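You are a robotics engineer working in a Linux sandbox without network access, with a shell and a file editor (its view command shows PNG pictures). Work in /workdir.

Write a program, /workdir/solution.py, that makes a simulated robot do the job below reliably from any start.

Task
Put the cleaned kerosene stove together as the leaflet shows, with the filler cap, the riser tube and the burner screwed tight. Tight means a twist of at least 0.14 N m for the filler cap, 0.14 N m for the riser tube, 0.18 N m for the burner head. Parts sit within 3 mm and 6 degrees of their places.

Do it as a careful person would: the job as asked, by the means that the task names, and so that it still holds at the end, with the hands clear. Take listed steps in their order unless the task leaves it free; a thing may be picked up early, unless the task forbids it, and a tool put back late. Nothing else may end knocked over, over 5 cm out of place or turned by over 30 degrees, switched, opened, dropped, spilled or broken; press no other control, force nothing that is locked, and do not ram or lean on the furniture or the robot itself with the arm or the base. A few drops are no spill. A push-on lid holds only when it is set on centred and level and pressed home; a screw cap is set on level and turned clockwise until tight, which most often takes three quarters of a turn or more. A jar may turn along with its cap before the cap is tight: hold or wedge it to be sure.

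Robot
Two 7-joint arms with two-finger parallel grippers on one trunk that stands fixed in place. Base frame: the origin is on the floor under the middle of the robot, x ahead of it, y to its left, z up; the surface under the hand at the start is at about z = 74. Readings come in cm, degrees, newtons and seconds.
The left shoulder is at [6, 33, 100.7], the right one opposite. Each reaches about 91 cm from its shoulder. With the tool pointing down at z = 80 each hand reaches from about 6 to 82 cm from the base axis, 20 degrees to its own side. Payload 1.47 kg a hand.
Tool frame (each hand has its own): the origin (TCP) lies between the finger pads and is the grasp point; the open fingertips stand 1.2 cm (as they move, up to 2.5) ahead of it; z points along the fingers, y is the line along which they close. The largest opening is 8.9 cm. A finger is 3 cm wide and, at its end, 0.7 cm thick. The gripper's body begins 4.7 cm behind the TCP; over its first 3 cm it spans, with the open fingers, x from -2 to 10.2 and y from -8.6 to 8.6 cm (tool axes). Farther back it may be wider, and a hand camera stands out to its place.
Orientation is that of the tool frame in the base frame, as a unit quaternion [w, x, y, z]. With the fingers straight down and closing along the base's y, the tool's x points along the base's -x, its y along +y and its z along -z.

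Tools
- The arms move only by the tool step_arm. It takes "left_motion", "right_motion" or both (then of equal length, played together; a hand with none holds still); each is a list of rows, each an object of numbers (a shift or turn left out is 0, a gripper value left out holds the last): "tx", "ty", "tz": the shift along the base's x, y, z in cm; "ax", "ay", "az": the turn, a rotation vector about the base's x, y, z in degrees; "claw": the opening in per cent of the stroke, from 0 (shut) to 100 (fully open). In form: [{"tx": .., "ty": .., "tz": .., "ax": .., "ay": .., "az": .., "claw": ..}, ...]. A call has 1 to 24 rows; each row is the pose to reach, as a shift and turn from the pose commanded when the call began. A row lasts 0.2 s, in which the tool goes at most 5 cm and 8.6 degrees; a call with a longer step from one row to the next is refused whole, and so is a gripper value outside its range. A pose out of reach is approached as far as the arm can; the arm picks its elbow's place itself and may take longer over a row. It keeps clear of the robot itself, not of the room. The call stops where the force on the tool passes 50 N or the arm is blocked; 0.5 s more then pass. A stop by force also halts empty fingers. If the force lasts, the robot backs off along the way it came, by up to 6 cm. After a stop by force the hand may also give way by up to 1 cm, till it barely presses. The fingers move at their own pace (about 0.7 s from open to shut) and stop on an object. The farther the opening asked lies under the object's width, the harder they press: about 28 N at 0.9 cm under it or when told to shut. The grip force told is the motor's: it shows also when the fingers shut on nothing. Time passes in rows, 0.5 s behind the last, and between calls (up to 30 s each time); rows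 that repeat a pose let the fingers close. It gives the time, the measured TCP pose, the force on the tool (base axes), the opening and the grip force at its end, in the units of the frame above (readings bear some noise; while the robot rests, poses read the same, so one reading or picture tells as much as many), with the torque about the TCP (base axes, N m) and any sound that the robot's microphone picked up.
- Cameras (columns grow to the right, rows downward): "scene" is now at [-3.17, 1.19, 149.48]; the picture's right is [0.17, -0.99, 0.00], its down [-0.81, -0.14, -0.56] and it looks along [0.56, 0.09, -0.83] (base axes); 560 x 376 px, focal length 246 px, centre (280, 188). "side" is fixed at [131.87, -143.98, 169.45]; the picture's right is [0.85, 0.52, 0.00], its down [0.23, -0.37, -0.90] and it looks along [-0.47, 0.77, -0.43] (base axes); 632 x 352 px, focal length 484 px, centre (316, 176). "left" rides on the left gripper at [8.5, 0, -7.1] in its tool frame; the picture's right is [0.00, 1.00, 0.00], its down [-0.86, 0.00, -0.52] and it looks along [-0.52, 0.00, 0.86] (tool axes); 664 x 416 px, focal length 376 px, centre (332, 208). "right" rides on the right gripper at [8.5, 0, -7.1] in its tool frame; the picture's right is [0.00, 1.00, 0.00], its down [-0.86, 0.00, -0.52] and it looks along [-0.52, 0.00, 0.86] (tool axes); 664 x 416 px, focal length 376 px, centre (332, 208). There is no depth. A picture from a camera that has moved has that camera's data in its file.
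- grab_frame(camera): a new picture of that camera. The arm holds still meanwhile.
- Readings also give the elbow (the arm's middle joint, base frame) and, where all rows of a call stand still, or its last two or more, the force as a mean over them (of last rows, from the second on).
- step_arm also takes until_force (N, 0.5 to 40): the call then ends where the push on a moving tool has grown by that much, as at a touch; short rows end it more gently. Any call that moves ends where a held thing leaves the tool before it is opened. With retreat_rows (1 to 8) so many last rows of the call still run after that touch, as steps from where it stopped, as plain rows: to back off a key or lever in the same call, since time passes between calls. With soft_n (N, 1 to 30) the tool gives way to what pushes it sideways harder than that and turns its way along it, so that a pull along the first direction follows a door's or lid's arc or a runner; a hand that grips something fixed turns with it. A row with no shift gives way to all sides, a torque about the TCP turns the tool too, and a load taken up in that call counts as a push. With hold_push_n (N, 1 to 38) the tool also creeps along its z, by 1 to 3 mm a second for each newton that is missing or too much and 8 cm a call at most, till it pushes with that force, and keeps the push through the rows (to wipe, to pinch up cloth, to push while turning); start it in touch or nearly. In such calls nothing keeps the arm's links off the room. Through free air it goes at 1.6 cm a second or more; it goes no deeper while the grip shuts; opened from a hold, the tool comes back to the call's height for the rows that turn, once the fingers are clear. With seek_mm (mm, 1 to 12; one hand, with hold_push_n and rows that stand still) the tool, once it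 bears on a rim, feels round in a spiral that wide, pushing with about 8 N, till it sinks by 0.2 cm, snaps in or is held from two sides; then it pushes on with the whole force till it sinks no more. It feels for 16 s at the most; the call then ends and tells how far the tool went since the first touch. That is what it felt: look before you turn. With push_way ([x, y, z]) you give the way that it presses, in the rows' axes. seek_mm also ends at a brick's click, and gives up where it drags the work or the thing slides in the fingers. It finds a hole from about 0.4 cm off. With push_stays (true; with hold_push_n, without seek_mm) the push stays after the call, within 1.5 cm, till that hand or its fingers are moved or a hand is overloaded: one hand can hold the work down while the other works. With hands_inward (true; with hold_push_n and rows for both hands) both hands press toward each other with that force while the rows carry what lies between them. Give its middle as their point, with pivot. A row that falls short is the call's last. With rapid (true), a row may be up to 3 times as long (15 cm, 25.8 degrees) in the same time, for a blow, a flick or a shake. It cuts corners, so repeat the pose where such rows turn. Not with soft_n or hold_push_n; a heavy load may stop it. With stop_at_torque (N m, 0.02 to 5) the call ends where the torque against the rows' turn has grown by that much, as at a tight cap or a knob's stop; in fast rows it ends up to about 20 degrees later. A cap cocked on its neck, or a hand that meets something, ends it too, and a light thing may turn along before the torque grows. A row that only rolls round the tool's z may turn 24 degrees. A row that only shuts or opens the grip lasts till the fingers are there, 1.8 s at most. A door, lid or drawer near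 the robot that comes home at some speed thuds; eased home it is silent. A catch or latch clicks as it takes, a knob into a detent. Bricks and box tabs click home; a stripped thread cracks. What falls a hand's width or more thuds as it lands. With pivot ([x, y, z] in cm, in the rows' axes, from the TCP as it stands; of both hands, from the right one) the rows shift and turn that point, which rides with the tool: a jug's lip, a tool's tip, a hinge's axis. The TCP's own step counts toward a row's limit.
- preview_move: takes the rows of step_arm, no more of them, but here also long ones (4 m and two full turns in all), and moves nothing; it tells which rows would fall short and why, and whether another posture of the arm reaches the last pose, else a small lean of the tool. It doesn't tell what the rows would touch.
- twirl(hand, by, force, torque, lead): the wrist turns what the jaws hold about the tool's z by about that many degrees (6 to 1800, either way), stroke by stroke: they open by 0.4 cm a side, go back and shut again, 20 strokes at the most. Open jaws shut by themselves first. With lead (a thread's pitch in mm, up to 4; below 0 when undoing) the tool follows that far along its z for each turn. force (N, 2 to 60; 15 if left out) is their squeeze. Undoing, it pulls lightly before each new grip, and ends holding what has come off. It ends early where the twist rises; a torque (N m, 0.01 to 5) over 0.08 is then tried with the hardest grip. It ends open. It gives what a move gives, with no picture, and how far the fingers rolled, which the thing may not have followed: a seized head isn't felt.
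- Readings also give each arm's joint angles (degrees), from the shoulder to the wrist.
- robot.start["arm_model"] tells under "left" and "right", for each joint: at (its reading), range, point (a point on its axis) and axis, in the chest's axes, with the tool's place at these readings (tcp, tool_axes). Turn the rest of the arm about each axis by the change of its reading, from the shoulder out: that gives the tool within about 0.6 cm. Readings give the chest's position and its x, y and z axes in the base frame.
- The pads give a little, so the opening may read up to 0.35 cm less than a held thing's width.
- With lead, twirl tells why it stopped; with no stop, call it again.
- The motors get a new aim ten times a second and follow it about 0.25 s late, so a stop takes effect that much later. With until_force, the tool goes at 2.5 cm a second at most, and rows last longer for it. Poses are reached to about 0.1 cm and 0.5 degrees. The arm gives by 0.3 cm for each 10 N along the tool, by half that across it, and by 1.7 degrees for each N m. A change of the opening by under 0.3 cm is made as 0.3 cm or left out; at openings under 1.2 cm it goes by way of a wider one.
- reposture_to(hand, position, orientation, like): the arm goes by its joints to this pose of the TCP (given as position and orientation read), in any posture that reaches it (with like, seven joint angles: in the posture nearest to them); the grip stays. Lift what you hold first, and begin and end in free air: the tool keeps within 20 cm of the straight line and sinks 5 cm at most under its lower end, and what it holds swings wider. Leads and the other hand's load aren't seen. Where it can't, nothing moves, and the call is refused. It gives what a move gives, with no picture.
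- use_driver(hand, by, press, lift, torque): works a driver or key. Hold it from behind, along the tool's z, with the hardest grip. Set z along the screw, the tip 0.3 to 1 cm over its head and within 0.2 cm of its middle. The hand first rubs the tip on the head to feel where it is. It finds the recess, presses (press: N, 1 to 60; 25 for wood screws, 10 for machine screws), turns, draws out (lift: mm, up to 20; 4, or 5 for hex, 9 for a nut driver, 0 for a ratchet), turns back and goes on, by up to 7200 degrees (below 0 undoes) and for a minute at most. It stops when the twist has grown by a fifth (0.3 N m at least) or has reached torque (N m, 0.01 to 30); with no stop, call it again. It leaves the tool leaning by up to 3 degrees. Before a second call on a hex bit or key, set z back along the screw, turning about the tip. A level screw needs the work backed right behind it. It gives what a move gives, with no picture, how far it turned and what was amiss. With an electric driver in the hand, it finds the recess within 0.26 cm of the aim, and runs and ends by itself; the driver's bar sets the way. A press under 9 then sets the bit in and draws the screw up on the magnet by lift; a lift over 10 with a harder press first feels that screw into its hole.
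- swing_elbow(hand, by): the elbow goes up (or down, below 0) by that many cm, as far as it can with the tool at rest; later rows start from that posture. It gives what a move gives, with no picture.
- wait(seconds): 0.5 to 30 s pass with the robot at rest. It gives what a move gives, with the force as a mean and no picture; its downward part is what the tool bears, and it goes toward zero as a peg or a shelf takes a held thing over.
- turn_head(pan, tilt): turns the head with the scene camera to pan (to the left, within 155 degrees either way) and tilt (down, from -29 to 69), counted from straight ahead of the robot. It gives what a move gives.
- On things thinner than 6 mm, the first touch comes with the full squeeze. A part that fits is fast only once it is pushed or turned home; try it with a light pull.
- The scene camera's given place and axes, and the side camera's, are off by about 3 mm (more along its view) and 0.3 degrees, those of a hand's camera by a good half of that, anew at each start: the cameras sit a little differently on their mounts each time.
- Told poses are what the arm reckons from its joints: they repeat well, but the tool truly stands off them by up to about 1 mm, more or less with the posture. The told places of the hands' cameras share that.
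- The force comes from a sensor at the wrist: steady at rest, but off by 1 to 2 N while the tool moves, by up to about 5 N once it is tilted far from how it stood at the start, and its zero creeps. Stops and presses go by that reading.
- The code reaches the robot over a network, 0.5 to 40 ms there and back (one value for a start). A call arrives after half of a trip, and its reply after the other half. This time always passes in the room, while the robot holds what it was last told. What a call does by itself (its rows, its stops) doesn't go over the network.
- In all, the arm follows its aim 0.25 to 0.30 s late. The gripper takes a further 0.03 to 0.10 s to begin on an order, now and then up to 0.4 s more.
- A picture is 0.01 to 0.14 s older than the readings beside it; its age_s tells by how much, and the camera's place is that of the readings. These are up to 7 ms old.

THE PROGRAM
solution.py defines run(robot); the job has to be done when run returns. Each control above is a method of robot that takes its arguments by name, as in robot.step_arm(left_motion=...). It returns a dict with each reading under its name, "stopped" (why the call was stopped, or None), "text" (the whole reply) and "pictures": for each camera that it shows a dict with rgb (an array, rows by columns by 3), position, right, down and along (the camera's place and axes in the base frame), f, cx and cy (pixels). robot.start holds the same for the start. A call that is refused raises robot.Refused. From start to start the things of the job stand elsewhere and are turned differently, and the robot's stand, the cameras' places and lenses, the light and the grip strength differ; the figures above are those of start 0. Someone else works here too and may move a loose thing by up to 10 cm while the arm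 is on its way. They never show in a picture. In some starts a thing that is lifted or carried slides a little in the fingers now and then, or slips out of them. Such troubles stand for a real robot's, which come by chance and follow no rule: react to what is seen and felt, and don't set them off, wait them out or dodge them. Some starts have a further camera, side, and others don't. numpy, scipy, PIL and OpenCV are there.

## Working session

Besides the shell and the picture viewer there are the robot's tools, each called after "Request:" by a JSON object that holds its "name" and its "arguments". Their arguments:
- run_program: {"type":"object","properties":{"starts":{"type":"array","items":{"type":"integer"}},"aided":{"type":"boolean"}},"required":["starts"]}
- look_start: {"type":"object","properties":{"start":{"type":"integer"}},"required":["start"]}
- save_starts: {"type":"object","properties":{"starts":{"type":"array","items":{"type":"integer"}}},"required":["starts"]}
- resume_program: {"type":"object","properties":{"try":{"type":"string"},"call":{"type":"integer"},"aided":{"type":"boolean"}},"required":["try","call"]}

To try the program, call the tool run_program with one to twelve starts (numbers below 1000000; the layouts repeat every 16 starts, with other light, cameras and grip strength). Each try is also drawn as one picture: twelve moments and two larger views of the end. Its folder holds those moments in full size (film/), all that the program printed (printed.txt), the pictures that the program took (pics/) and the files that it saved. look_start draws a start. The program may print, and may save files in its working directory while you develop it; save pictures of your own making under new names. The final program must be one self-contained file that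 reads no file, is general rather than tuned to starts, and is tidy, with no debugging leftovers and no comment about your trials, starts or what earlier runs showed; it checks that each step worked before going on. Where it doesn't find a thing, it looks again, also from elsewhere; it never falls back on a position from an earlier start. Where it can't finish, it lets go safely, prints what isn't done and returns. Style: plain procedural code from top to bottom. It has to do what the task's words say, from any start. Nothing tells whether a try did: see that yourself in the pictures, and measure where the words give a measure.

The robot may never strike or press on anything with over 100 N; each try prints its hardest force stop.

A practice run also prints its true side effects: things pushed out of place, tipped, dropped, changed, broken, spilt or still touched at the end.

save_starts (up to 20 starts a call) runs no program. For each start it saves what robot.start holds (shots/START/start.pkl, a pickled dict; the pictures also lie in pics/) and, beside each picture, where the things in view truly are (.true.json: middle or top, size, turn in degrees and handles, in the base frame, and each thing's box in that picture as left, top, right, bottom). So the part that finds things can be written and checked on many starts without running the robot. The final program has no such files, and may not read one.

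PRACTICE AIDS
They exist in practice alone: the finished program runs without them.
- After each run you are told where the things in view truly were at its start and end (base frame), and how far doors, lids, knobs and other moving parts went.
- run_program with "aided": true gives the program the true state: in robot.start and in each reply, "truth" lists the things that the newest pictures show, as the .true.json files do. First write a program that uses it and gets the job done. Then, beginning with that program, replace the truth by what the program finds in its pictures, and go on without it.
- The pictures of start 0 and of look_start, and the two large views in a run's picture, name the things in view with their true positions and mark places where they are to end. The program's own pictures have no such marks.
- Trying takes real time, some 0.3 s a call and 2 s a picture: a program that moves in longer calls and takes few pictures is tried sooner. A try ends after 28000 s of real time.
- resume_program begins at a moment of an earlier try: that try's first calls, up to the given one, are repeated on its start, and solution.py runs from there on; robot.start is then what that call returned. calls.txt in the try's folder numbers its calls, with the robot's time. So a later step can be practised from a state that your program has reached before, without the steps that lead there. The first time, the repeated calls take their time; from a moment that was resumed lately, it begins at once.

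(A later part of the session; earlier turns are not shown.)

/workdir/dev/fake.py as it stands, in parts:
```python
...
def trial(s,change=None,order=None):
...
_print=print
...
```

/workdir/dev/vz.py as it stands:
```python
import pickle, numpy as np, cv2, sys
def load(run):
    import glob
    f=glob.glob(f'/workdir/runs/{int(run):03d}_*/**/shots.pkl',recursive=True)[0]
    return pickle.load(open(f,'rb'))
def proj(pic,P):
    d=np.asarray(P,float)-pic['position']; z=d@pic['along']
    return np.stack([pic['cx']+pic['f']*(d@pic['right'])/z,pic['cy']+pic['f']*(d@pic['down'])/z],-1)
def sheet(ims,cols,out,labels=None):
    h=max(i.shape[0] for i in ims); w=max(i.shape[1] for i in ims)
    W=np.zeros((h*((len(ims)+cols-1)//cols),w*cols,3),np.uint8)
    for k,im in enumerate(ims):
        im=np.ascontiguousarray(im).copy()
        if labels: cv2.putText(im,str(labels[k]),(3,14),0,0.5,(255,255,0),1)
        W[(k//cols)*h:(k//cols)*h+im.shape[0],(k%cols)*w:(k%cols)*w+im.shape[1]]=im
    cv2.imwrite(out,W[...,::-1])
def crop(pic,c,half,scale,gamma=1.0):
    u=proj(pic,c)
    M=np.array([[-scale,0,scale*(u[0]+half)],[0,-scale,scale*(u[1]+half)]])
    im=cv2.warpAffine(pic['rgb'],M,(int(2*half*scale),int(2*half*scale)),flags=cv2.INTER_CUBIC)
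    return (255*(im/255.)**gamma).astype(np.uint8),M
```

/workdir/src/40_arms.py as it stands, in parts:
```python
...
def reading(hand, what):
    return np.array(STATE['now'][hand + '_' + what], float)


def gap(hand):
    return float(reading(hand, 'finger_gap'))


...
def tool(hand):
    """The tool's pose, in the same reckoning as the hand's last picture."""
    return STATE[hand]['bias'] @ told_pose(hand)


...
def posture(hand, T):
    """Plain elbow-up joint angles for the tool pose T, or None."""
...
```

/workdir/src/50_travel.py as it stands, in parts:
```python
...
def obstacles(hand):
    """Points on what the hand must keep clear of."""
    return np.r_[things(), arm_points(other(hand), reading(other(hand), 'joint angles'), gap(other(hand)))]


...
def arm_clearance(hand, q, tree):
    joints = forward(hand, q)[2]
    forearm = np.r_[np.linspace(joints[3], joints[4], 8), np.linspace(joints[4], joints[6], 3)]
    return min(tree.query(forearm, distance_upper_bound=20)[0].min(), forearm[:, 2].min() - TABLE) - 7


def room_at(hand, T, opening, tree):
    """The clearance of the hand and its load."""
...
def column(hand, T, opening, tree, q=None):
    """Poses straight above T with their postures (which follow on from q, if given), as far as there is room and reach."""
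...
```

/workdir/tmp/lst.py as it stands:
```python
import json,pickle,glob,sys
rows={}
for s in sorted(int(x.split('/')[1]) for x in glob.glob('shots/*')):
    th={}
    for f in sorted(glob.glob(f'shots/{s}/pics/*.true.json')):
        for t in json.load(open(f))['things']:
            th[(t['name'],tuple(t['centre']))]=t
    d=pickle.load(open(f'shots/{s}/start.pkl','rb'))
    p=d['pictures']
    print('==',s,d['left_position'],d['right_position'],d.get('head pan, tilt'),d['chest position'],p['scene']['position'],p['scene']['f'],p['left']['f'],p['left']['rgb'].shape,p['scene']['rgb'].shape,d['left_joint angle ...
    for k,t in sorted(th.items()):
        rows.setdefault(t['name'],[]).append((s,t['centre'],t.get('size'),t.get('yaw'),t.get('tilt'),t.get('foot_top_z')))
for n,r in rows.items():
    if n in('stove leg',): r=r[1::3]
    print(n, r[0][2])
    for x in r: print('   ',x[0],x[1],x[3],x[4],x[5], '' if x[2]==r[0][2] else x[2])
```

```bash
cd /workdir && cat src/70_mount.py src/80_run.py dev/dbg.py dev/fake.py dev/L dev/show.py
```

```text
# ------------------------------------------------------------------ mounting

ORDER = ('filler cap', 'pump plunger', 'riser tube', 'spirit cup', 'burner head', 'flame ring', 'flame cap', *LEGS, 'pan ring')
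RISER = CENTRE_NECK @ shift(0, 0, 0.05)
BURNER = RISER @ shift(0, 0, 3.68)
# For each part: its place in the tank's frame, how far above that it first meets what takes it,
# and how far above that it comes to rest when it is only set on.
SEATS = {'filler cap': (FILLER_NECK, 1.0, 0.52), 'pump plunger': (PUMP_MOUTH @ shift(0, 0, -3.96), 3.96, 0),
         'riser tube': (RISER, 0.95, 0.48), 'spirit cup': (RISER @ shift(0, 0, 3.4), 1.29, 0),
         'burner head': (BURNER, 1.01, 0.42), 'flame ring': (BURNER @ shift(0, 0, 3.48), 1.4, 0),
         'flame cap': (BURNER @ shift(0, 0, 4.2), 0.7, 0), 'pan ring': (shift(0, 0, 18.82), 1.41, 0),
         **{name: (place @ shift(0, 0, -3.9), 3.9, 0) for name, place in zip(LEGS, SOCKETS)}}
TWISTS = {'filler cap': 0.14, 'riser tube': 0.14, 'burner head': 0.18}
PITCH = 0.15


def seat(name):
    return POSES['tank'] @ SEATS[name][0]


def rest_on_seat(name):
    return seat(name) @ shift(0, 0, SEATS[name][2])


def aim(hand, name):
    """Hovers over the seat and looks at it and the load from two sides. Returns the pose at which the load will rest."""
    hover = shift(0, 0, SEATS[name][1] - SEATS[name][2] + min(0.5 + 1.8 * np.abs(SHAPES[kind(name)]['V'][:, 1]).max(), 5.5))
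    for _ in range(3):
        ways = ways_to_put(hand, rest_on_seat(name))
        if not ways:
            raise Trouble('the %s cannot be brought to its place as it is held' % name)
        place, tree, views = np.linalg.inv(POSES['tank']) @ ways[0], cKDTree(obstacles(hand)), []
        sides = [carry_to(hand, ways[0] @ turn(Z, roll) @ shift(0, 0, up) @ hover) for up in (0, 3) for roll in (70, -70, 45, -45)]
        sides = [T for T in sides if room_at(hand, T, gap(hand), tree) > 1 and ease(hand, T, [gap(hand)], tree) is not None]
        for T in sides[:1] + [carry_to(hand, ways[0] @ hover)]:
            go(hand, T)
            views.append(look(hand))
            support = in_hand(hand, views[-1])
        if support < 0.25:
            raise Trouble('the %s is not seen in the fingers' % name)
        if find_stove(views):
            return POSES['tank'] @ place
        seek_stove(hand)
    raise Trouble('the place of the %s was not found' % name)


def height_over(hand, goal):
    return (np.linalg.inv(goal) @ tool(hand) @ STATE[hand]['grip'])[2, 3]


def put(hand, name):
    """Lowers the load onto its seat, feeling for the way in if it meets the rim, and lets go."""
    goal, entry = aim(hand, name), SEATS[name][1] - SEATS[name][2]
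    settle(hand, carry_to(hand, goal @ shift(0, 0, entry + 0.5)))
    move(hand, carry_to(hand, goal @ shift(0, 0, -0.5)), 0.3, until_force=5)
    log('put', name, 'height', round(height_over(hand, goal), 2))
    if height_over(hand, goal) > 0.22:
        play(hand, [row()] * 4, hold_push_n=9, seek_mm=4, push_way=(-goal[:3, 2]).tolist())
        log('seek', name, 'height', round(height_over(hand, goal), 2))
        if height_over(hand, goal) > 0.22:
            move(hand, shift(-goal[:3, 2] * (height_over(hand, goal) + 0.5)) @ tool(hand), 0.3, until_force=5)
    if height_over(hand, goal) > 0.22:
        move(hand, shift(goal[:3, 2] * (entry + 2)) @ tool(hand))
        raise Trouble('the %s did not go onto its seat' % name)
    let_go(hand)
    POSES[name] = goal
    STATE['mounted'].append(name)


def inspect(hand, name, views=None):
    """Checks by sight that a part sits straight and centred on its seat. Returns how high above it."""
    views = views or look_at(hand, name)
    place = np.linalg.inv(POSES['tank']) @ POSES[name]
    STATE['mounted'].remove(name)
    if not find_stove([{**view, 'hiders': view['hiders'] + [(SHAPES[kind(name)], POSES[name])]} for view in views]):
        STATE['mounted'].append(name)
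        seek_stove(hand)
        raise Trouble('the stove has been moved')
    expected = POSES[name] = POSES['tank'] @ place
    POSES[name], support = refit(name, views)
    off = np.linalg.inv(seat(name)) @ POSES[name]
    askew = angle(off[:3, 2], Z) if name in PROFILES else distance(off, np.eye(4))[1]
    log('CHECK', name, round(support, 2), off[:3, 3], round(askew, 1))
    if support < 0.25 or np.linalg.norm(off[:2, 3]) > 0.32 or off[2, 3] > SEATS[name][2] + 0.3 or askew > 5.5:
        raise Trouble('the %s does not sit in its place' % name)
    STATE['mounted'].append(name)
    if name in PROFILES:
        POSES[name] = expected
    return off[2, 3]


def holds(hand, tree):
    """The ways to hold the tank by a leg's socket or by the empty pump tube, as (ease, tool pose, width)."""
    ways = []
    for roll in (0, 180):
        for lean in (5, 15, 25, 35, 50, 65):
            tip = shift(0.6 - 1.544 * np.cos(np.radians(lean)), 0, -1.7) @ turn(Y, -lean) @ turn(X, 180) @ turn(Z, roll)
            ways += [(place @ tip @ shift(0, 0, -fingertip(1.2)), 1.2) for place in SOCKETS]
    if 'pump plunger' not in STATE['mounted']:
        ways += [(PUMP_MOUTH @ grasp('tank', (2.14, -0.9, 0.7, ()), lean, roll), 2.14)
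                 for lean in (-40, 0, 40) for roll in range(0, 360, 45)]
    ways = [(ease(hand, POSES['tank'] @ T, (width + 1.8, width + 0.5), tree), POSES['tank'] @ T, width) for T, width in ways]
    return [way for way in ways if way[0] is not None]


def plan_turning(name):
    """Chooses the hand that turns a part, its first grasp, how far it can turn, and how the other hand holds the tank."""
    grip, tree, plans = GRIPS[name][0], cKDTree(things(name)), []
    turned = [grasp(name, grip, 0, -roll) for roll in range(0, 360, 15)]
    for hand in HANDS:
        merits = [ease(hand, seat(name) @ G, (grip[0] + 0.9, grip[0]), tree) for G in turned]
        usable = [(k, seat(name) @ G, posture(hand, seat(name) @ G)) for k, G in enumerate(turned) if merits[k] is not None]
        for merit, hold, width in holds(other(hand), tree):
            arm, scores = cKDTree(arm_points(other(hand), posture(other(hand), hold), width + 1.8)), np.full(len(turned), -9.0)
            for k, T, q in usable:
                room = min(arm_clearance(hand, q, arm), *(clearance(shift(0, 0, up) @ T, grip[0] + 2, arm.data) for up in (0, 6, 14)))
                scores[k] = merits[k] + 0.1 * min(room, 3) if room > 1.2 else -9
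            for steps in (12, 10, 8, 6, 4):
                least = np.min([np.roll(scores, -k) for k in range(steps + 1)], 0)
                plans.append((merit + least.max() + steps / 20, hand, turned[np.argmax(least)], 15 * steps, hold, width))
    best = max(plans, key=lambda plan: plan[0], default=[-9])
    if best[0] < -5:
        raise Trouble('the tank cannot be held while the %s is turned' % name)
    log('turning', round(best[0], 2), best[1], round(heading((seat(name) @ best[2])[:3, 0])), best[3], best[4][:3, 3], best[4][:3, 2], best[5])
    return best[1:]


def hold_tank(hand, T, width):
    """Shuts the hand on the tank at T, after a look at the tank from close by."""
    engage(hand)
    own = np.linalg.inv(POSES['tank']) @ T
    go(hand, T @ shift(0, 0, -5), width + 4)
    if not find_stove([look(hand)]):
        raise Trouble('the tank is no longer where it was seen')
    T = POSES['tank'] @ own
    settle(hand, T @ shift(0, 0, -3), width + 1.8)
    STATE[hand]['holds tank'] = True
    move(hand, T, 1.0, until_force=4)
    set_gap(hand, width - 0.9)
    if abs(gap(hand) - width) > 0.4:
        raise Trouble('the fingers missed the tank')


def release_tank(hand):
    set_gap(hand, gap(hand) + 1.8)
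    move(hand, tool(hand) @ shift(0, 0, -5))
    STATE[hand]['holds tank'] = False


def twist(hand):
    return reading(hand, 'wrist_torque')[2]


def roll(hand, degrees, pace, **options):
    """Rolls the tool about its own z at pace degrees a row; clockwise from above. Returns why it was stopped, or None."""
    shares = np.linspace(0, 1, int(abs(degrees) / pace) + 2)[1:]
    return play(hand, [row(spin=tool(hand)[:3, 2] * degrees * share) for share in shares], **options)['stopped']


def stroke(hand, span, pace, wanted):
    """Turns what the jaws hold clockwise by span, or till it resists with the wanted twist.

    Returns how far it went and the twist that it met.
    """
    start, zero, felt = tool(hand), twist(hand), [0.0]
    resisted = roll(hand, span, pace, stop_at_torque=0.1)
    while resisted and distance(start, tool(hand))[1] < span + 5 and np.mean(felt[-2:]) < wanted and felt[-1] < 1.15 * wanted:
        play(hand, [row(spin=(0, 0, -2))] * 2)
        felt.append(twist(hand) - zero)
        resisted = len(felt) < 20 and max(felt[-3:]) > 0.05
    log('   twist', np.array(felt[1:]))
    return distance(start, tool(hand))[1], max(np.mean(felt[-2:]), felt[-1] / 1.15)


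def tighten(name):
    """Screws a part that sits on its stud tight, stroke by stroke, while the other hand holds the tank."""
    hand, G, span, *hold = plan_turning(name)
    width, wanted, views, met = GRIPS[name][0][0], 1.4 * TWISTS[name], [], [0]
    hold_tank(other(hand), *hold)
    for aside in (-min(span, 90), 0):
        go(hand, seat(name) @ shift(0, 0, 6) @ turn(Z, aside) @ G, width + 2)
        views.append(look(hand))
    inspect(hand, name, views)
    height = (np.linalg.inv(seat(name)) @ POSES[name])[2, 3]
    settle(hand, seat(name) @ shift(0, 0, height + 2) @ G, width + 0.9)
    while height > -0.5 and len(met) < 30 and met[-1] < wanted and sum(felt > 1.1 * TWISTS[name] for felt in met) < 3:
        move(hand, seat(name) @ shift(0, 0, max(height, 0)) @ G)
        set_gap(hand, width - 1)
        if abs(gap(hand) - width) > 0.4:
            break
        free = height - PITCH * span / 360 > SEATS[name][2] - 0.36
        turned, felt = stroke(hand, span if free else min(span, 135), 20 if free else 6, wanted)
        height, met = height - PITCH * turned / 360, met + [felt]
        POSES[name] = seat(name) @ shift(0, 0, max(height, 0))
        set_gap(hand, width + 0.9)
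        if felt < wanted:
            roll(hand, -turned, 22)
    set_gap(hand, width + 0.9)
    move(hand, shift(0, 0, 6) @ tool(hand))
    engage(other(hand))
    release_tank(other(hand))
    log('tightened', name, np.array(met), 'height', round(height, 2))
    if max(met) < 1.1 * TWISTS[name]:
        raise Trouble('the %s is not tight' % name)
    POSES[name] = seat(name)


def pick_up(name):
    """Finds a part and takes it so that it can be put in its place, if need be after setting it down anew."""
    for _ in range(3):
        sight(name)
        plan, place = route(name, rest_on_seat(name))
        log('plan', plan['hand'], round(plan['merit'], 2), plan['width'], round(plan['opening'], 1), 'tilt', round(angle((plan['pose'] @ plan['grasp'])[:3, 2], -Z)), 'lean', grasps(name)[plan['number']][0], place is not None)
        take(name, plan)
        if place is None:
            return plan['hand']
        lay_down(plan['hand'], [place] + places_to_lay(name))
    raise Trouble('the %s could not be turned the right way up' % name)


def mount(name):
    """Takes a part, from wherever it is, to its place on the stove, fixes it there and checks it."""
    if name not in STATE['mounted']:
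        put(next((hand for hand in HANDS if STATE[hand]['load'] == name), None) or pick_up(name), name)
        checkpoint('put ' + name)
    if name in TWISTS:
        tighten(name)
    if inspect(STATE['engaged'], name) > 0.3:
        raise Trouble('the %s is not home' % name)
    checkpoint('done ' + name)
# ------------------------------------------------------------------- the job


def free_hands():
    """Lays down what the hands hold and lets go of the tank."""
    for hand in HANDS:
        if STATE[hand]['holds tank']:
            park(other(hand))
            release_tank(hand)
        if STATE[hand]['load']:
            lay_down(hand, places_to_lay(STATE[hand]['load']))


def persist(step, *arguments, tries=7):
    """Does a step, again and again if there is trouble. Returns the last trouble, or None once it has worked."""
    for attempt in range(tries):
        try:
            if attempt % 2 == 0 or any(STATE[hand]['holds tank'] for hand in HANDS):
                free_hands()
            step(*arguments)
            return None
        except Trouble as trouble:
            print('Trouble: %s.' % trouble)
            log('TROUBLE', trouble)
            last = trouble
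    return last


def clear_hands():
    for hand in HANDS:
        park(hand)


def run(robot):
    STATE.update(robot=robot, now=robot.start, clutter=NOTHING, surveys=0, mounted=[], taken=set(), tried=Counter())
    for hand in HANDS:
        STATE[hand] = {'bias': np.eye(4), 'mount': TOLD_MOUNT[hand], 'load': None, 'holds tank': False}
    for hand in HANDS:
        move(hand, shift(0, 0, max(0, 108 - tool(hand)[2, 3])) @ tool(hand))
    left = list(ORDER)
    trouble = persist(survey, tries=2)
    checkpoint('surveyed')
    while left and not trouble:
        trouble = persist(mount, left[0])
        if not trouble:
            left.pop(0)
    persist(clear_hands, tries=3)
    print('Not done: %s.' % ', '.join(left) if left else 'The stove is put together.')
# ---- development only: checkpoints, logging and overlays
import pickle, os, glob, time
np.set_printoptions(precision=2, suppress=True, linewidth=200)
DBG = {'calls': 0, 'views': [], 'n': 0, 'log': open('log.txt', 'w')}
def log(*a): print(*a, file=DBG['log'], flush=True)
def note(name, merit):
    log('  seen', name, round(float(merit), 2), apply(POSES[name], middle(kind(name))).round(2), 'tilt', round(angle(POSES[name][:3, 2], Z), 1), round(heading(POSES[name][:3, 0]), 1) if name not in PROFILES else '')
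def _flush():
    for k, v in DBG['views']:
        keep = {a: b for a, b in v.items() if isinstance(a, str) and a != 'hiders'}
        keep['rgb'] = cv2.imencode('.png', np.clip(v['rgb'] + .5, 0, 255).astype(np.uint8))[1]
        poses = dict(POSES)
        for h in HANDS:
            if STATE[h]['load'] and h == v['hand']: poses[STATE[h]['load']] = v['tool'] @ STATE[h]['grip']
        pickle.dump((keep, poses, v.get('load')), open('v%03d.pkl' % k, 'wb'))
    DBG['views'] = []
_call, _look = call, look
def call(control, **a):
    _flush()
    DBG['calls'] += 1
    try:
        return _call(control, **a)
    except STATE['robot'].Refused as e:
        DBG['calls'] -= 1; log('   REFUSED', control, str(e)[:150]); control = None; raise
    finally:
        if control:
            r = STATE['now']
            h = a.get('hand') or ('left' if 'left_motion' in a else 'right')
            opts = {k: v for k, v in a.items() if k not in ('hand', 'left_motion', 'right_motion', 'position', 'orientation', 'like', 'push_way')}
            log('%d %s %s %s p%s f%s m%s g%.2f/%.0f %s' % (DBG['calls'], control[:4], h[0], opts or '', reading(h, 'position'), reading(h, 'force').round(1), reading(h, 'wrist_torque'), gap(h), reading(h, 'grasp_force'), (r['stopped'] or '')[:90]))
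            if 'seek_mm' in a or 'sound' in r['text'] or 'heard' in r['text']: log('     TEXT', [l for l in r['text'].split('\n') if not l.startswith(('left_', 'right_', 'chest', 'head', 'time'))])
def look(hand):
    _flush()
    v = _look(hand); DBG['calls'] += 1; v['gap'] = gap(hand); v['load'] = STATE[hand]['load']
    DBG['views'].append((DBG['calls'], v)); log(DBG['calls'], 'look', hand)
    return v
def checkpoint(label):
    _flush()
    log('== checkpoint', label, 'call', DBG['calls'], 't', STATE['now']['time_s'], time.strftime('%H:%M:%S'))
    pickle.dump(({k: v for k, v in STATE.items() if k not in ('robot', 'now')}, POSES, DBG['calls'], {k: STATE['robot'].start[k] for k in ('arm_model', 'chest position')}), open('cp_%s.pkl' % label.replace(' ', '_'), 'wb'))
def begin(robot, cp):
    STATE.update(robot=robot, now=robot.start)
    s, p, DBG['calls'], st = pickle.load(open(glob.glob('/workdir/runs/' + cp)[0], 'rb'))
    STATE.update(s); POSES.update(p)
    for k in st: robot.start.setdefault(k, st[k])
_run = run
def run(robot):
    try: _run(robot)
    finally: _flush()
# kinematic stand-in for the robot: tests planning and travel, with perfect perception
exec(open('/workdir/dev/data.py').read())
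import traceback
OUT=[]
def log(*a):
    if a[0] in ('TROUBLE',): OUT.append('\n   !! '+str(a[1]))
    if a[0]=='plan' and (a[2]<0.2 or a[-1]): OUT.append(f"[{CUR[0][:7]} {a[1][0]} m{a[2]} w{a[3]} t{a[6]} L{a[8]}{' VIA'*a[9]}]")
    if a[0]=='turning': OUT.append(f"<{a[2][0]}{a[4]}>")
def note(*a): pass
def checkpoint(*a): pass
CUR=['']
class Fake:
    class Refused(Exception): pass
    def __init__(s,st):
        s.start=st; s.q={h:np.array(st[h+'_joint angles'],float) for h in HANDS}; s.g={h:8.89 for h in HANDS}; s.w={h:0 for h in HANDS}; s.t=0; s.n=0; s.low={}
    def reply(s,stopped=None):
        r={'stopped':stopped,'text':'','time_s':s.t}; s.n+=1
        for h in HANDS:
            T=forward(h,s.q[h])[0]
            r.update({h+'_position':T[:3,3],h+'_orientation':np.roll(Rotation.from_matrix(T[:3,:3]).as_quat(),1),h+'_finger_gap':s.g[h],h+'_joint angles':s.q[h].copy(),h+'_force':np.zeros(3),h+'_wrist_torque':np.zeros(3)})
        return r
    def step_arm(s,left_motion=None,right_motion=None,**o):
        h='left' if left_motion else 'right'; rows=left_motion or right_motion; T0=forward(h,s.q[h])[0]; s.t+=.5+.2*len(rows)
        assert len(rows)<=24
        for r in rows:
            T=frame(Rotation.from_rotvec([r['ax'],r['ay'],r['az']],degrees=True).as_matrix()@T0[:3,:3],T0[:3,3]+[r['tx'],r['ty'],r['tz']])
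            q=inverse(h,T,s.q[h],0,0)
            if q is None: OUT.append(f'\n   ~~ row falls short {CUR[0]} {h} {T[:3,3].round()} {s.q[h].round()} '+' '.join(f.name for f in traceback.extract_stack()[-6:-3])); break
            s.q[h]=q
            if 'claw' in r: s.g[h]=max(r['claw']*STROKE/100,min(s.w[h],s.g[h]))
        if 'until_force' not in o and 'stop_at_torque' not in o and 'tank' in POSES:
            ot=arm_points(other(h),s.q[other(h)],s.g[other(h)])
            c=min(clearance(forward(h,s.q[h])[0],s.g[h],ot)+1,arm_clearance(h,s.q[h],cKDTree(ot))+1)
            if c<1.5: OUT.append(f'\n   ~~ arms close {c:.1f} {CUR[0]}')
        return s.reply()
    def reposture_to(s,hand,position,orientation,like):
        s.t+=1+np.abs(np.array(like)-s.q[hand]).max()/60; s.q[hand]=np.array(like); return s.reply()
def look(hand): return {'hiders':[],'T':tool(hand),'hand':hand,'tool':tool(hand)}
def in_hand(*a): return 1
def find_stove(*a): return True
def refit(name,views): return POSES[name],1
def polish(name,T,*a): return T,1
def candidates(name,views,spots): return [(POSES[CUR[0]],1)]
def among(name,views): return views
def height_over(hand,goal): return 0
def survey():
    for h in HANDS: overview(h)
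_take,_hold,_stroke,_letgo=take,hold_tank,stroke,let_go
def take(name,plan): STATE['robot'].w[plan['hand']]=plan['width']; _take(name,plan)
def hold_tank(hand,T,w): STATE['robot'].w[hand]=w; STATE['robot'].w[other(hand)]=GRIPS[CUR[0]][0][0]; _hold(hand,T,w)
def stroke(hand,span,pace,wanted):
    t,f=_stroke(hand,span,pace,wanted); return t,0.3*((np.linalg.inv(seat(CUR[0]))@POSES[CUR[0]])[2,3]<0.1)
def let_go(hand):
    n=STATE[hand]['load']; move(hand,shift(0,0,.5)@tool(hand)); _letgo(hand)
_mount=mount
def mount(name): CUR[0]=name; _mount(name)
def trial(s,change=None,order=None):
    global ORDER
    P,c,st=pickle.load(open(f'/workdir/tmp/scene{s}.pkl','rb'))
    POSES.clear(); POSES.update(P); OUT.clear(); r=Fake(st); t0=time.time()
    STATE.update(robot=r,clutter=np.r_[c,NOTHING],surveys=0,mounted=[],taken=set(),tried=Counter(),engaged='right'); STATE['now']=r.reply()
    for h in HANDS: STATE[h]={'bias':np.eye(4),'mount':TOLD_MOUNT[h],'load':None,'holds tank':False}
    for h in HANDS: move(h,shift(0,0,max(0,108-tool(h)[2,3]))@tool(h))
    if not order: survey()
    for name in ORDER:
        if order and name not in order:
            if ORDER.index(name)>ORDER.index(order[-1]): break
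            POSES[name]=seat(name); STATE['mounted'].append(name); continue
        if change: change(name)
        if persist(mount,name,tries=3): OUT.append('\n   FAILED '+name); free_hands(); POSES[name]=seat(name); STATE['mounted']=list(ORDER[:ORDER.index(name)+1])
    persist(clear_hands)
    return f'{s}: sim {r.t:.0f}s {r.n} calls cpu {time.time()-t0:.0f}s '+' '.join(OUT)
_print=print
def print(*a,**k):
    if not str(a[0]).startswith('Trouble'): _print(*a,**k)
if __name__=='__main__':
    for s in eval(sys.argv[1]): print(trial(s),flush=True)
#!/bin/bash
# condensed log: L RUN [pattern-from]
f=$(ls -d /workdir/runs/$1*| head -1)/log.txt
awk -v from="$2" 'BEGIN{on=(from=="")} !on && $0~from{on=1} /^[0-9]+ (step|repo|look)/{n=$1; if(on && $0~/stopped|fell|short/ && $0!~/changed by as much|torque grew/) print substr($0,1,200); next} on && !/twist \[\]/{print n, substr($0,1,170)}' $f
exec(open('/workdir/dev/data.py').read())
run=glob.glob('/workdir/runs/'+sys.argv[1]+'*')[0]; ims=[];lab=[]
for a in sys.argv[2:]:
    k,*rest=a.split(':'); v,poses,load=pickle.load(open(f'{run}/v{int(k):03d}.pkl','rb'))
    v['rgb']=cv2.imdecode(v['rgb'],1).astype(np.float32); fing=[(finger_shape(v['gap']),v['tool']),(knuckle_shape(v['gap']),v['tool'])]
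    items=[(SHAPES[kind(n)],T) for n,T in poses.items() if inside(v,project(v,apply(T,POINTS[kind(n)]))[0]).any()]
    v['hiders']=fing; v['mutual']=True
    if rest and rest[0]=='raw': items=[]; rest=rest[1:]
    if rest:
        c=np.array(eval(rest[0]),float); ims.append(overlay(v,items,c=c[:2],half=(c[2],c[2]*.75),scale=520/2/c[2],spacing=4))
    else: ims.append(overlay(v,items,c=np.array([332,208.]),half=(277,208),scale=520/2/277,spacing=5))
    lab.append(k)
sheet(ims,3,'/workdir/tmp/a.png',lab)
```

```bash
cd /workdir && export OMP_NUM_THREADS=1 && cat dev/data.py | head -40 && cat > tmp/d1.py <<'E'
import sys
__name__='x'
exec(open('/workdir/dev/fake.py').read())
_go=go
def go(hand,T,opening=None):
    try: _go(hand,T,opening)
    except Trouble as e:
        tree=cKDTree(obstacles(hand))
        r=column(hand,tool(hand),gap(hand),tree,reading(hand,'joint angles')); f=column(hand,T,opening or gap(hand),tree)
        _print('GO FAIL',e,[x.name for x in traceback.extract_stack()[-4:-1]],'\n from',tool(hand)[:3,3].round(1),tool(hand)[:3,2].round(2),reading(hand,'joint angles').round(),'\n to',T[:3,3].round(1),T[:3,2].round(2),posture(hand,T))
        _print(' rises',[(round(P[2,3],1),round(room_at(hand,P,gap(hand),tree),2),round(arm_clearance(hand,q,tree),1)) for P,q in r])
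        _print(' falls',[(round(P[2,3],1),round(room_at(hand,P,gap(hand),tree),2),round(arm_clearance(hand,q,tree),1)) for P,q in f])
        raise
_print(trial(int(sys.argv[1]),None,eval(sys.argv[2])))
E
(python3 tmp/d1.py 0 "['pump plunger']" > tmp/o0.txt 2>&1 &) ; python3 tmp/d1.py 1 "['riser tube']"; sleep 5; cat tmp/o0.txt
```

```text
import sys; sys.path.insert(0,'/workdir/dev')
import numpy as np, cv2, pickle, glob, json, time
from vz import sheet
np.set_printoptions(precision=2,suppress=True,linewidth=170)
for f in sorted(glob.glob('/workdir/src/*.py')): exec(compile(open(f).read(),f,'exec'))
def survey_views(s):
    f=sorted(glob.glob(f'/workdir/runs/009_start{s}/views.pkl')+glob.glob(f'/workdir/runs/010_start{s}/views.pkl'))[0]
    V=pickle.load(open(f,'rb'))
    if isinstance(V,tuple): V=V[0]
    for v in V: v['rgb']=v['rgb'].astype(np.float32)
    return V
def true_things(s):
    th={}
    for f in sorted(glob.glob(f'/workdir/shots/{s%16}/pics/*.true.json')):
        for t in json.load(open(f))['things']: th[(t['name'],tuple(t['centre']))]=t
    return list(th.values())
def overlay(view,items,c=None,half=None,scale=3,gamma=0.7,spacing=3):
    pts=[outline({**view,'hiders':view['hiders']+[o for o in items if o[1] is not T and len(o[0]['V'])>100 and view.get('mutual')]},s,T,spacing) for s,T in items]
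    allp=np.vstack([p[1] for p in pts]+[np.zeros((0,2))])
    if len(allp)==0: allp=np.array([[332,208.]])
    if c is None: c=(allp.min(0)+allp.max(0))/2
    if half is None: half=(allp.max(0)-allp.min(0))/2+10
    half=np.ones(2)*half
    if scale>20: scale=scale/(2*half.max())
    M=np.array([[scale,0,scale*(half[0]-c[0])],[0,scale,scale*(half[1]-c[1])]])
    im=cv2.warpAffine(view['rgb'].astype(np.float32),M,(int(2*half[0]*scale),int(2*half[1]*scale)),flags=cv2.INTER_CUBIC)
    im=(255*(np.clip(im,0,255)/255.)**gamma).astype(np.uint8)
    for own,u,n,con in pts:
        for q,cc in zip(u@M[:,:2].T+M[:,2],con):
            cv2.circle(im,(int(q[0]*16),int(q[1]*16)),12,(0,255,0) if cc else (255,0,255),-1,cv2.LINE_AA,4)
    return im
GO FAIL the left hand has no clear way ['pick_up', 'take', 'take'] 
 from [ 24.  52. 112.] [ 0.  0. -1.] [ -47.  -40.   -0.  126.    0.   94. -137.] 
 to [ 29.8 -41.4  80. ] [ 0.76 -0.22 -0.62] [ 86.65  67.81  -9.07  53.06 -53.87  51.02 100.97]
 rises [(np.float64(112.0), np.float64(2.8), np.float64(45.4)), (np.float64(115.0), np.float64(2.8), np.float64(45.9)), (np.float64(118.0), np.float64(2.8), np.float64(46.5)), (np.float64(122.0), np.float64(2.8), np.float64(47.2)), (np.float64(127.0), np.float64(2.8), np.float64(48.3)), (np.float64(133.0), np.float64(2.8), np.float64(49.3))]
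 falls [(np.float64(80.0), np.float64(-2.44), np.float64(-2.3))]
GO FAIL the left hand has no clear way ['pick_up', 'take', 'take'] 
 from [ 24.  52. 112.] [ 0.  0. -1.] [ -47.  -40.   -0.  126.    0.   94. -137.] 
 to [ 29.8 -41.4  80. ] [ 0.76 -0.22 -0.62] [ 86.65  67.81  -9.07  53.06 -53.87  51.02 100.97]
 rises [(np.float64(112.0), np.float64(2.8), np.float64(45.4)), (np.float64(115.0), np.float64(2.8), np.float64(45.9)), (np.float64(118.0), np.float64(2.8), np.float64(46.5)), (np.float64(122.0), np.float64(2.8), np.float64(47.2)), (np.float64(127.0), np.float64(2.8), np.float64(48.3)), (np.float64(133.0), np.float64(2.8), np.float64(49.3))]
 falls [(np.float64(80.0), np.float64(-2.44), np.float64(-2.3))]
GO FAIL the left hand has no clear way ['pick_up', 'take', 'take'] 
 from [ 24.  52. 112.] [ 0.  0. -1.] [ -47.  -40.   -0.  126.    0.   94. -137.] 
 to [ 29.8 -41.4  80. ] [ 0.76 -0.22 -0.62] [ 86.65  67.81  -9.07  53.06 -53.87  51.02 100.97]
 rises [(np.float64(112.0), np.float64(2.8), np.float64(45.4)), (np.float64(115.0), np.float64(2.8), np.float64(45.9)), (np.float64(118.0), np.float64(2.8), np.float64(46.5)), (np.float64(122.0), np.float64(2.8), np.float64(47.2)), (np.float64(127.0), np.float64(2.8), np.float64(48.3)), (np.float64(133.0), np.float64(2.8), np.float64(49.3))]
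 falls [(np.float64(80.0), np.float64(-2.44), np.float64(-2.3))]
1: sim 29s 13 calls cpu 53s [riser t l m-0.16 w2.64 t52 L45] 
   !! the left hand has no clear way [riser t l m-0.46 w2.64 t52 L45] 
   !! the left hand has no clear way [riser t l m-0.76 w2.64 t52 L45] 
   !! the left hand has no clear way 
   FAILED riser tube
GO FAIL the left hand has no clear way ['mount', 'put', 'aim'] 
 from [59.4 46.5 87.9] [ 0.34  0.07 -0.94] [-14.  11.  -0. 127.   2.  22.  -5.] 
 to [64.8 11.7 92.4] [-0.34  0.   -0.94] None
 rises [(np.float64(87.9), np.float64(2.8), np.float64(8.5)), (np.float64(90.9), np.float64(2.8), np.float64(10.6)), (np.float64(93.9), np.float64(2.8), np.float64(11.6)), (np.float64(97.9), np.float64(2.8), np.float64(30.9)), (np.float64(102.9), np.float64(2.8), np.float64(35.9)), (np.float64(108.9), np.float64(2.8), np.float64(41.9)), (np.float64(115.9), np.float64(2.8), np.float64(48.9)), (np.float64(123.9), np.float64(2.8), np.float64(48.5))]
 falls []
GO FAIL the left hand has no clear way ['mount', 'put', 'aim'] 
 from [59.4 46.5 87.9] [ 0.34  0.07 -0.94] [-14.  11.  -0. 127.   2.  22.  -5.] 
 to [64.8 11.7 92.4] [-0.34  0.   -0.94] None
 rises [(np.float64(87.9), np.float64(2.8), np.float64(8.5)), (np.float64(90.9), np.float64(2.8), np.float64(10.6)), (np.float64(93.9), np.float64(2.8), np.float64(11.6)), (np.float64(97.9), np.float64(2.8), np.float64(30.9)), (np.float64(102.9), np.float64(2.8), np.float64(35.9)), (np.float64(108.9), np.float64(2.8), np.float64(41.9)), (np.float64(115.9), np.float64(2.8), np.float64(48.9)), (np.float64(123.9), np.float64(2.8), np.float64(48.5))]
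 falls []
GO FAIL the left hand has no clear way ['mount', 'put', 'aim'] 
 from [30.5 18.7 87.9] [-0.14  0.31 -0.94] [ 37. -15.  -0. 146. -10.  67. -23.] 
 to [64.8 11.6 92.4] [-0.35  0.09 -0.93] None
 rises [(np.float64(87.9), np.float64(2.8), np.float64(11.9)), (np.float64(90.9), np.float64(2.8), np.float64(23.9)), (np.float64(93.9), np.float64(2.8), np.float64(26.9)), (np.float64(97.9), np.float64(2.8), np.float64(30.9)), (np.float64(102.9), np.float64(2.8), np.float64(35.9)), (np.float64(108.9), np.float64(2.8), np.float64(41.9)), (np.float64(115.9), np.float64(2.8), np.float64(48.9)), (np.float64(123.9), np.float64(2.8), np.float64(49.4))]
 falls []
0: sim 59s 37 calls cpu 20s 
   !! the left hand has no clear way 
   !! the left hand has no clear way 
   !! the left hand has no clear way 
   FAILED pump plunger
```

View /workdir/start0/pics/000_side.png

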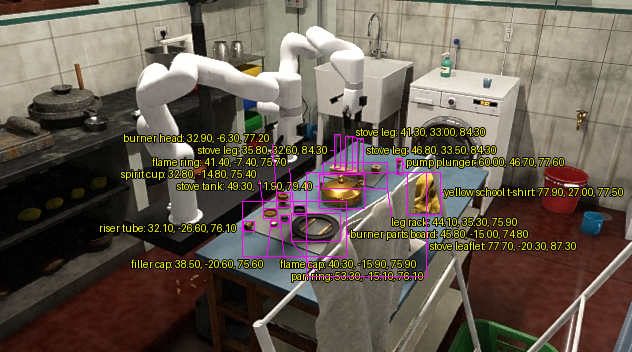

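```bash
cd /workdir && python3 tmp/lst.py | cut -c1-260 | head -70
```

```text
== 0 [44.8, 28.95, 101.32] [43.69, -15.31, 102.67] [9.7, 55.7] [-0.01, 0.0, 100.7] [ -3.17   1.19 149.48] 245.7 375.6 (416, 664, 3) (376, 560, 3) [73.8, -33.6, -55.0, 125.0, -27.7, 77.4, -149.7] [83.2, -20.1, -50.5, 119.3, -16.0, 74.4, -141.1]
== 1 [48.67, 9.63, 101.9] [41.97, -27.23, 106.57] [-10.2, 57.9] [-0.01, -0.02, 100.7] [ -3.4   -1.23 149.21] 230.9 375.6 (416, 664, 3) (376, 560, 3) [19.2, 1.6, 9.7, 106.5, -0.3, 71.8, -151.1] [86.8, -47.8, -51.6, 120.0, -35.6, 93.6, -136.1]
== 2 [36.82, 13.33, 111.21] [34.52, -18.55, 111.17] [10.0, 56.6] [-0.02, 0.0, 100.7] [ -3.26   1.23 149.36] 221.3 375.6 (416, 664, 3) (376, 560, 3) [60.4, -23.1, -21.5, 113.9, -8.3, 87.7, -139.2] [63.4, -34.0, -24.8, 120.3, -13.6, 91.3, -137.9]
== 3 [43.97, 14.44, 101.54] [40.91, -21.62, 106.36] [-1.4, 54.5] [-0.0, -0.02, 100.69] [ -2.93  -0.18 149.63] 215.4 375.6 (416, 664, 3) (376, 560, 3) [84.4, -18.2, -51.9, 119.8, -14.9, 72.2, -141.2] [78.4, -34.7, -45.1, 121.4, -23.9, 85.0, -138.9]
== 4 [41.43, 20.6, 105.25] [45.27, -9.9, 101.94] [16.1, 58.8] [0.0, -0.01, 100.7] [ -3.67   1.89 149.1 ] 272.8 375.6 (416, 664, 3) (376, 560, 3) [84.1, -35.4, -49.0, 121.7, -26.1, 84.0, -136.1] [30.5, -4.4, 0.0, 113.2, -0.1, 71.1, -149.4]
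== 5 [39.48, 24.16, 104.8] [37.29, -11.96, 107.18] [11.6, 53.0] [0.02, 0.0, 100.69] [ -2.94   1.49 149.82] 251.6 375.6 (416, 664, 3) (376, 560, 3) [81.2, -44.5, -46.8, 126.5, -30.8, 87.7, -134.6] [54.3, -20.8, -16.8, 119.5, -5.9, 80.5, -140.4]
== 6 [41.14, 21.28, 104.85] [36.63, -13.84, 111.2] [7.2, 52.3] [0.01, -0.01, 100.7] [ -2.77   0.93 149.9 ] 213.3 375.6 (416, 664, 3) (376, 560, 3) [83.5, -37.0, -48.8, 123.0, -27.1, 84.1, -135.8] [58.2, -23.7, -20.0, 114.6, -7.9, 87.8, -139.9]
== 7 [41.75, 19.97, 108.0] [36.76, -13.63, 111.27] [8.3, 50.7] [0.01, -0.0, 100.71] [ -2.64   1.1  150.11] 271.0 375.6 (416, 664, 3) (376, 560, 3) [37.9, -19.8, -14.7, 117.5, -5.0, 81.7, -155.3] [57.4, -23.0, -19.4, 114.1, -7.5, 87.8, -140.2]
== 8 [45.69, 27.7, 102.94] [37.94, -9.71, 111.48] [8.3, 56.0] [0.02, 0.0, 100.71] [ -3.16   1.03 149.44] 252.8 375.6 (416, 664, 3) (376, 560, 3) [65.4, -24.7, -48.6, 121.7, -18.8, 76.0, -155.7] [52.5, -15.9, -13.6, 108.6, -3.8, 87.0, -140.4]
== 9 [34.11, 19.23, 111.36] [37.68, -10.7, 107.98] [8.7, 57.8] [-0.01, 0.0, 100.68] [ -3.36   1.04 149.22] 243.8 375.6 (416, 664, 3) (376, 560, 3) [63.7, -35.6, -25.0, 120.8, -14.2, 92.1, -137.6] [56.8, -18.7, -18.0, 116.3, -5.7, 81.7, -139.5]
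== 10 [44.22, 13.31, 104.44] [36.7, -13.6, 108.98] None [-0.01, -0.01, 100.69] [-94.36  -1.55 167.61] 516.5 375.6 (416, 664, 3) (376, 560, 3) [52.9, -10.4, -23.5, 114.3, -4.2, 75.3, -149.4] [59.4, -24.1, -21.2, 118.4, -8.5, 84.3, -139.3]
== 11 [36.13, 15.17, 109.57] [35.76, -15.91, 110.71] [-2.7, 60.4] [0.0, 0.01, 100.69] [ -3.59  -0.3  148.91] 208.8 375.6 (416, 664, 3) (376, 560, 3) [53.2, -25.9, -17.2, 119.4, -7.4, 85.6, -141.7] [59.4, -28.1, -21.6, 118.3, -10.1, 88.1, -139.7]
== 12 [43.17, 16.62, 101.86] [37.87, -10.07, 111.36] [10.4, 53.8] [-0.01, 0.02, 100.71] [ -3.     1.32 149.7 ] 249.8 375.6 (416, 664, 3) (376, 560, 3) [72.6, -19.6, -42.8, 122.5, -13.9, 72.5, -144.2] [46.8, -16.2, -9.1, 109.3, -2.6, 86.7, -141.8]
== 13 [37.47, 11.29, 106.84] [40.9, -21.57, 104.6] [-4.8, 57.8] [0.0, 0.01, 100.67] [ -3.31  -0.58 149.21] 274.7 375.6 (416, 664, 3) (376, 560, 3) [44.1, -18.9, -7.9, 119.2, -2.6, 79.6, -142.9] [78.8, -35.2, -46.3, 124.1, -24.8, 82.6, -138.3]
== 14 [38.16, 26.19, 110.81] [44.4, -13.22, 105.72] [11.6, 59.3] [-0.01, 0.01, 100.71] [ -3.6    1.36 149.04] 233.7 375.6 (416, 664, 3) (376, 560, 3) [69.2, -39.7, -37.3, 119.0, -22.9, 94.2, -142.9] [57.2, -10.5, -27.2, 112.1, -4.9, 77.3, -148.5]
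== 15 [43.95, 14.5, 101.89] [44.51, -22.96, 101.65] [-1.1, 54.9] [0.01, 0.01, 100.69] [-2.9700e+00 -1.3000e-01  1.4958e+02] 219.7 375.6 (416, 664, 3) (376, 560, 3) [40.1, -11.0, -13.0, 119.8, -2.6, 71.0, -151.8] [96.4, -44.7, -61.3, 121.9, -38.3, 84.9, -132.0]
== 16 [40.69, 22.04, 110.29] [37.01, -12.76, 110.2] [8.2, 55.8] [-0.0, 0.01, 100.71] [ -3.14   1.01 149.46] 242.5 375.6 (416, 664, 3) (376, 560, 3) [36.4, -22.6, -14.8, 116.0, -5.6, 86.0, -156.8] [58.8, -22.1, -20.2, 115.0, -7.5, 85.9, -139.5]
== 17 [36.85, 13.11, 110.02] [38.36, -25.87, 112.23] [-3.8, 55.0] [-0.0, 0.01, 100.69] [ -3.01  -0.48 149.55] 285.8 375.6 (416, 664, 3) (376, 560, 3) [60.9, -23.2, -21.9, 116.0, -8.5, 85.8, -138.8] [75.9, -41.3, -39.6, 115.6, -25.2, 97.7, -139.7]
== 27 [37.47, 11.45, 110.76] [37.13, -12.47, 107.91] [5.9, 58.9] [-0.02, 0.02, 100.7] [ -3.44   0.69 149.08] 224.1 375.6 (416, 664, 3) (376, 560, 3) [51.9, -19.0, -14.2, 112.3, -4.6, 86.1, -141.2] [61.1, -22.5, -22.2, 118.8, -8.4, 82.3, -138.5]
== 29 [48.79, 10.25, 102.55] [37.85, -26.56, 106.58] [-3.7, 57.9] [0.02, 0.0, 100.7] [ -3.31  -0.44 149.2 ] 210.7 375.6 (416, 664, 3) (376, 560, 3) [19.1, 1.2, 9.0, 105.8, -0.2, 73.0, -151.8] [72.8, -45.3, -41.1, 126.8, -27.9, 90.5, -138.9]
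== 30 [39.34, 24.51, 108.69] [43.31, -16.31, 105.98] [5.0, 58.7] [-0.0, 0.01, 100.7] [ -3.41   0.6  149.12] 239.0 375.6 (416, 664, 3) (376, 560, 3) [35.1, -27.3, -15.7, 122.1, -7.2, 84.3, -158.2] [85.2, -23.8, -50.3, 115.4, -18.3, 80.7, -139.6]
== 42 [37.27, 11.79, 110.37] [42.89, -17.39, 107.83] [4.9, 54.4] [0.01, -0.01, 100.71] [ -2.96   0.62 149.64] 249.7 375.6 (416, 664, 3) (376, 560, 3) [52.4, -19.7, -14.7, 113.6, -5.0, 85.6, -141.1] [83.8, -25.5, -48.4, 113.6, -18.9, 84.3, -139.8]
== 1011 [37.12, 12.45, 108.81] [41.05, -21.41, 106.69] [0.5, 53.4] [-0.01, -0.0, 100.7] [-2.8300e+00  7.0000e-02  1.4976e+02] 273.8 375.6 (416, 664, 3) (376, 560, 3) [53.2, -21.3, -15.9, 117.3, -5.8, 83.3, -141.0] [78.8, -34.1, -45.1, 120.5, -23.5, 85.4, -139.
== 50013 [37.27, 12.02, 112.11] [39.49, -24.12, 107.92] None [-0.01, -0.01, 100.69] [-105.27    6.92  210.48] 516.5 375.6 (416, 664, 3) (376, 560, 3) [59.2, -20.2, -20.0, 110.4, -6.8, 88.7, -139.5] [76.1, -39.6, -42.5, 121.6, -25.5, 89.7, -138.9]
burner head [5.4, 5.4, 4.9]
    0 [32.9, -6.3, 77.2] -91.0 0 [74.8, 79.7] 
    1 [33.4, -14.2, 77.2] 45.0 0 [74.8, 79.7] 
    2 [37.7, -11.4, 77.2] 28.0 0 [74.8, 79.7] 
    3 [39.9, -8.6, 77.2] 164.0 0 [74.8, 79.7] 
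    4 [29.0, -2.4, 77.2] -15.0 0 [74.8, 79.7] 
    5 [40.7, -4.7, 77.2] -32.0 0 [74.8, 79.7] 
    6 [36.7, -3.9, 77.2] -136.0 0 [74.8, 79.7] 
    7 [43.5, -6.5, 77.2] -90.0 0 [74.8, 79.7] 
    8 [30.6, -6.6, 77.2] 73.0 0 [74.8, 79.7] 
    9 [26.1, -1.4, 77.2] -159.0 0 [74.8, 79.7] 
    10 [36.3, -10.2, 77.2] 79.0 0 [74.8, 79.7] 
    11 [45.0, -4.3, 76.1] -132.0 64 [71.9, 80.3] 
    12 [36.8, -6.9, 77.2] -109.0 0 [74.8, 79.7] 
    13 [30.4, -3.6, 76.5] -106.0 180 [74.0, 78.9] 
    14 [33.4, -2.8, 77.2] -127.0 0 [74.8, 79.7] 
    15 [33.8, -10.2, 76.1] 128.0 66 [72.2, 80.0] 
    16 [32.9, -6.3, 77.2] -91.0 0 [74.8, 79.7] 
    17 [33.4, -14.2, 77.2] 45.0 0 [74.8, 79.7] 
    27 [45.0, -4.3, 76.1] -132.0 64 [71.9, 80.3] 
    29 [30.4, -3.6, 76.5] -106.0 180 [74.0, 78.9] 
    30 [33.4, -2.8, 77.2] -127.0 0 [74.8, 79.7] 
    42 [36.3, -10.2, 77.2] 79.0 0 [74.8, 79.7] 
    1011 [39.9, -8.6, 77.2] 164.0 0 [74.8, 79.7] 
    50013 [30.4, -3.6, 76.5] -106.0 180 [74.0, 78.9] 
burner parts board [25.0, 34.0, 1.6]
    0 [45.8, -15.0, 74.8] -91.0 0 [74.0, 75.6] 
    1 [46.5, -25.0, 74.8] -90.0 0 [74.0, 75.6] 
    2 [46.5, -20.0, 74.8] -90.0 0 [74.0, 75.6] 
    3 [49.3, -19.9, 74.8] -88.0 0 [74.0, 75.6] 
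    4 [40.5, -13.8, 74.8] -91.0 0 [74.0, 75.6] 
    5 [56.5, -15.0, 74.8] -90.0 0 [74.0, 75.6] 
    6 [50.9, -16.6, 74.8] -91.0 0 [74.0, 75.6] 
    7 [56.5, -15.0, 74.8] -90.0 0 [74.0, 75.6] 
    8 [46.5, -15.0, 74.8] -90.0 0 [74.0, 75.6] 
    9 [40.5, -14.0, 74.8] -93.0 0 [74.0, 75.6] 
    10 [51.5, -20.0, 74.8] -90.0 0 [74.0, 75.6] 
    11 [41.5, -20.0, 74.8] -90.0 0 [74.0, 75.6] 
    12 [51.5, -15.0, 74.8] -90.0 0 [74.0, 75.6] 
    13 [40.3, -24.4, 74.8] -91.0 0 [74.0, 75.6] 
    14 [41.5, -15.0, 74.8] -90.0 0 [74.0, 75.6] 
    15 [51.5, -25.0, 74.8] -90.0 0 [74.0, 75.6] 
    16 [45.8, -15.0, 74.8] -91.0 0 [74.0, 75.6] 
    17 [46.5, -25.0, 74.8] -90.0 0 [74.0, 75.6] 
    27 [41.5, -20.0, 74.8] -90.0 0 [74.0, 75.6] 
    29 [40.3, -24.4, 74.8] -91.0 0 [74.0, 75.6] 
```

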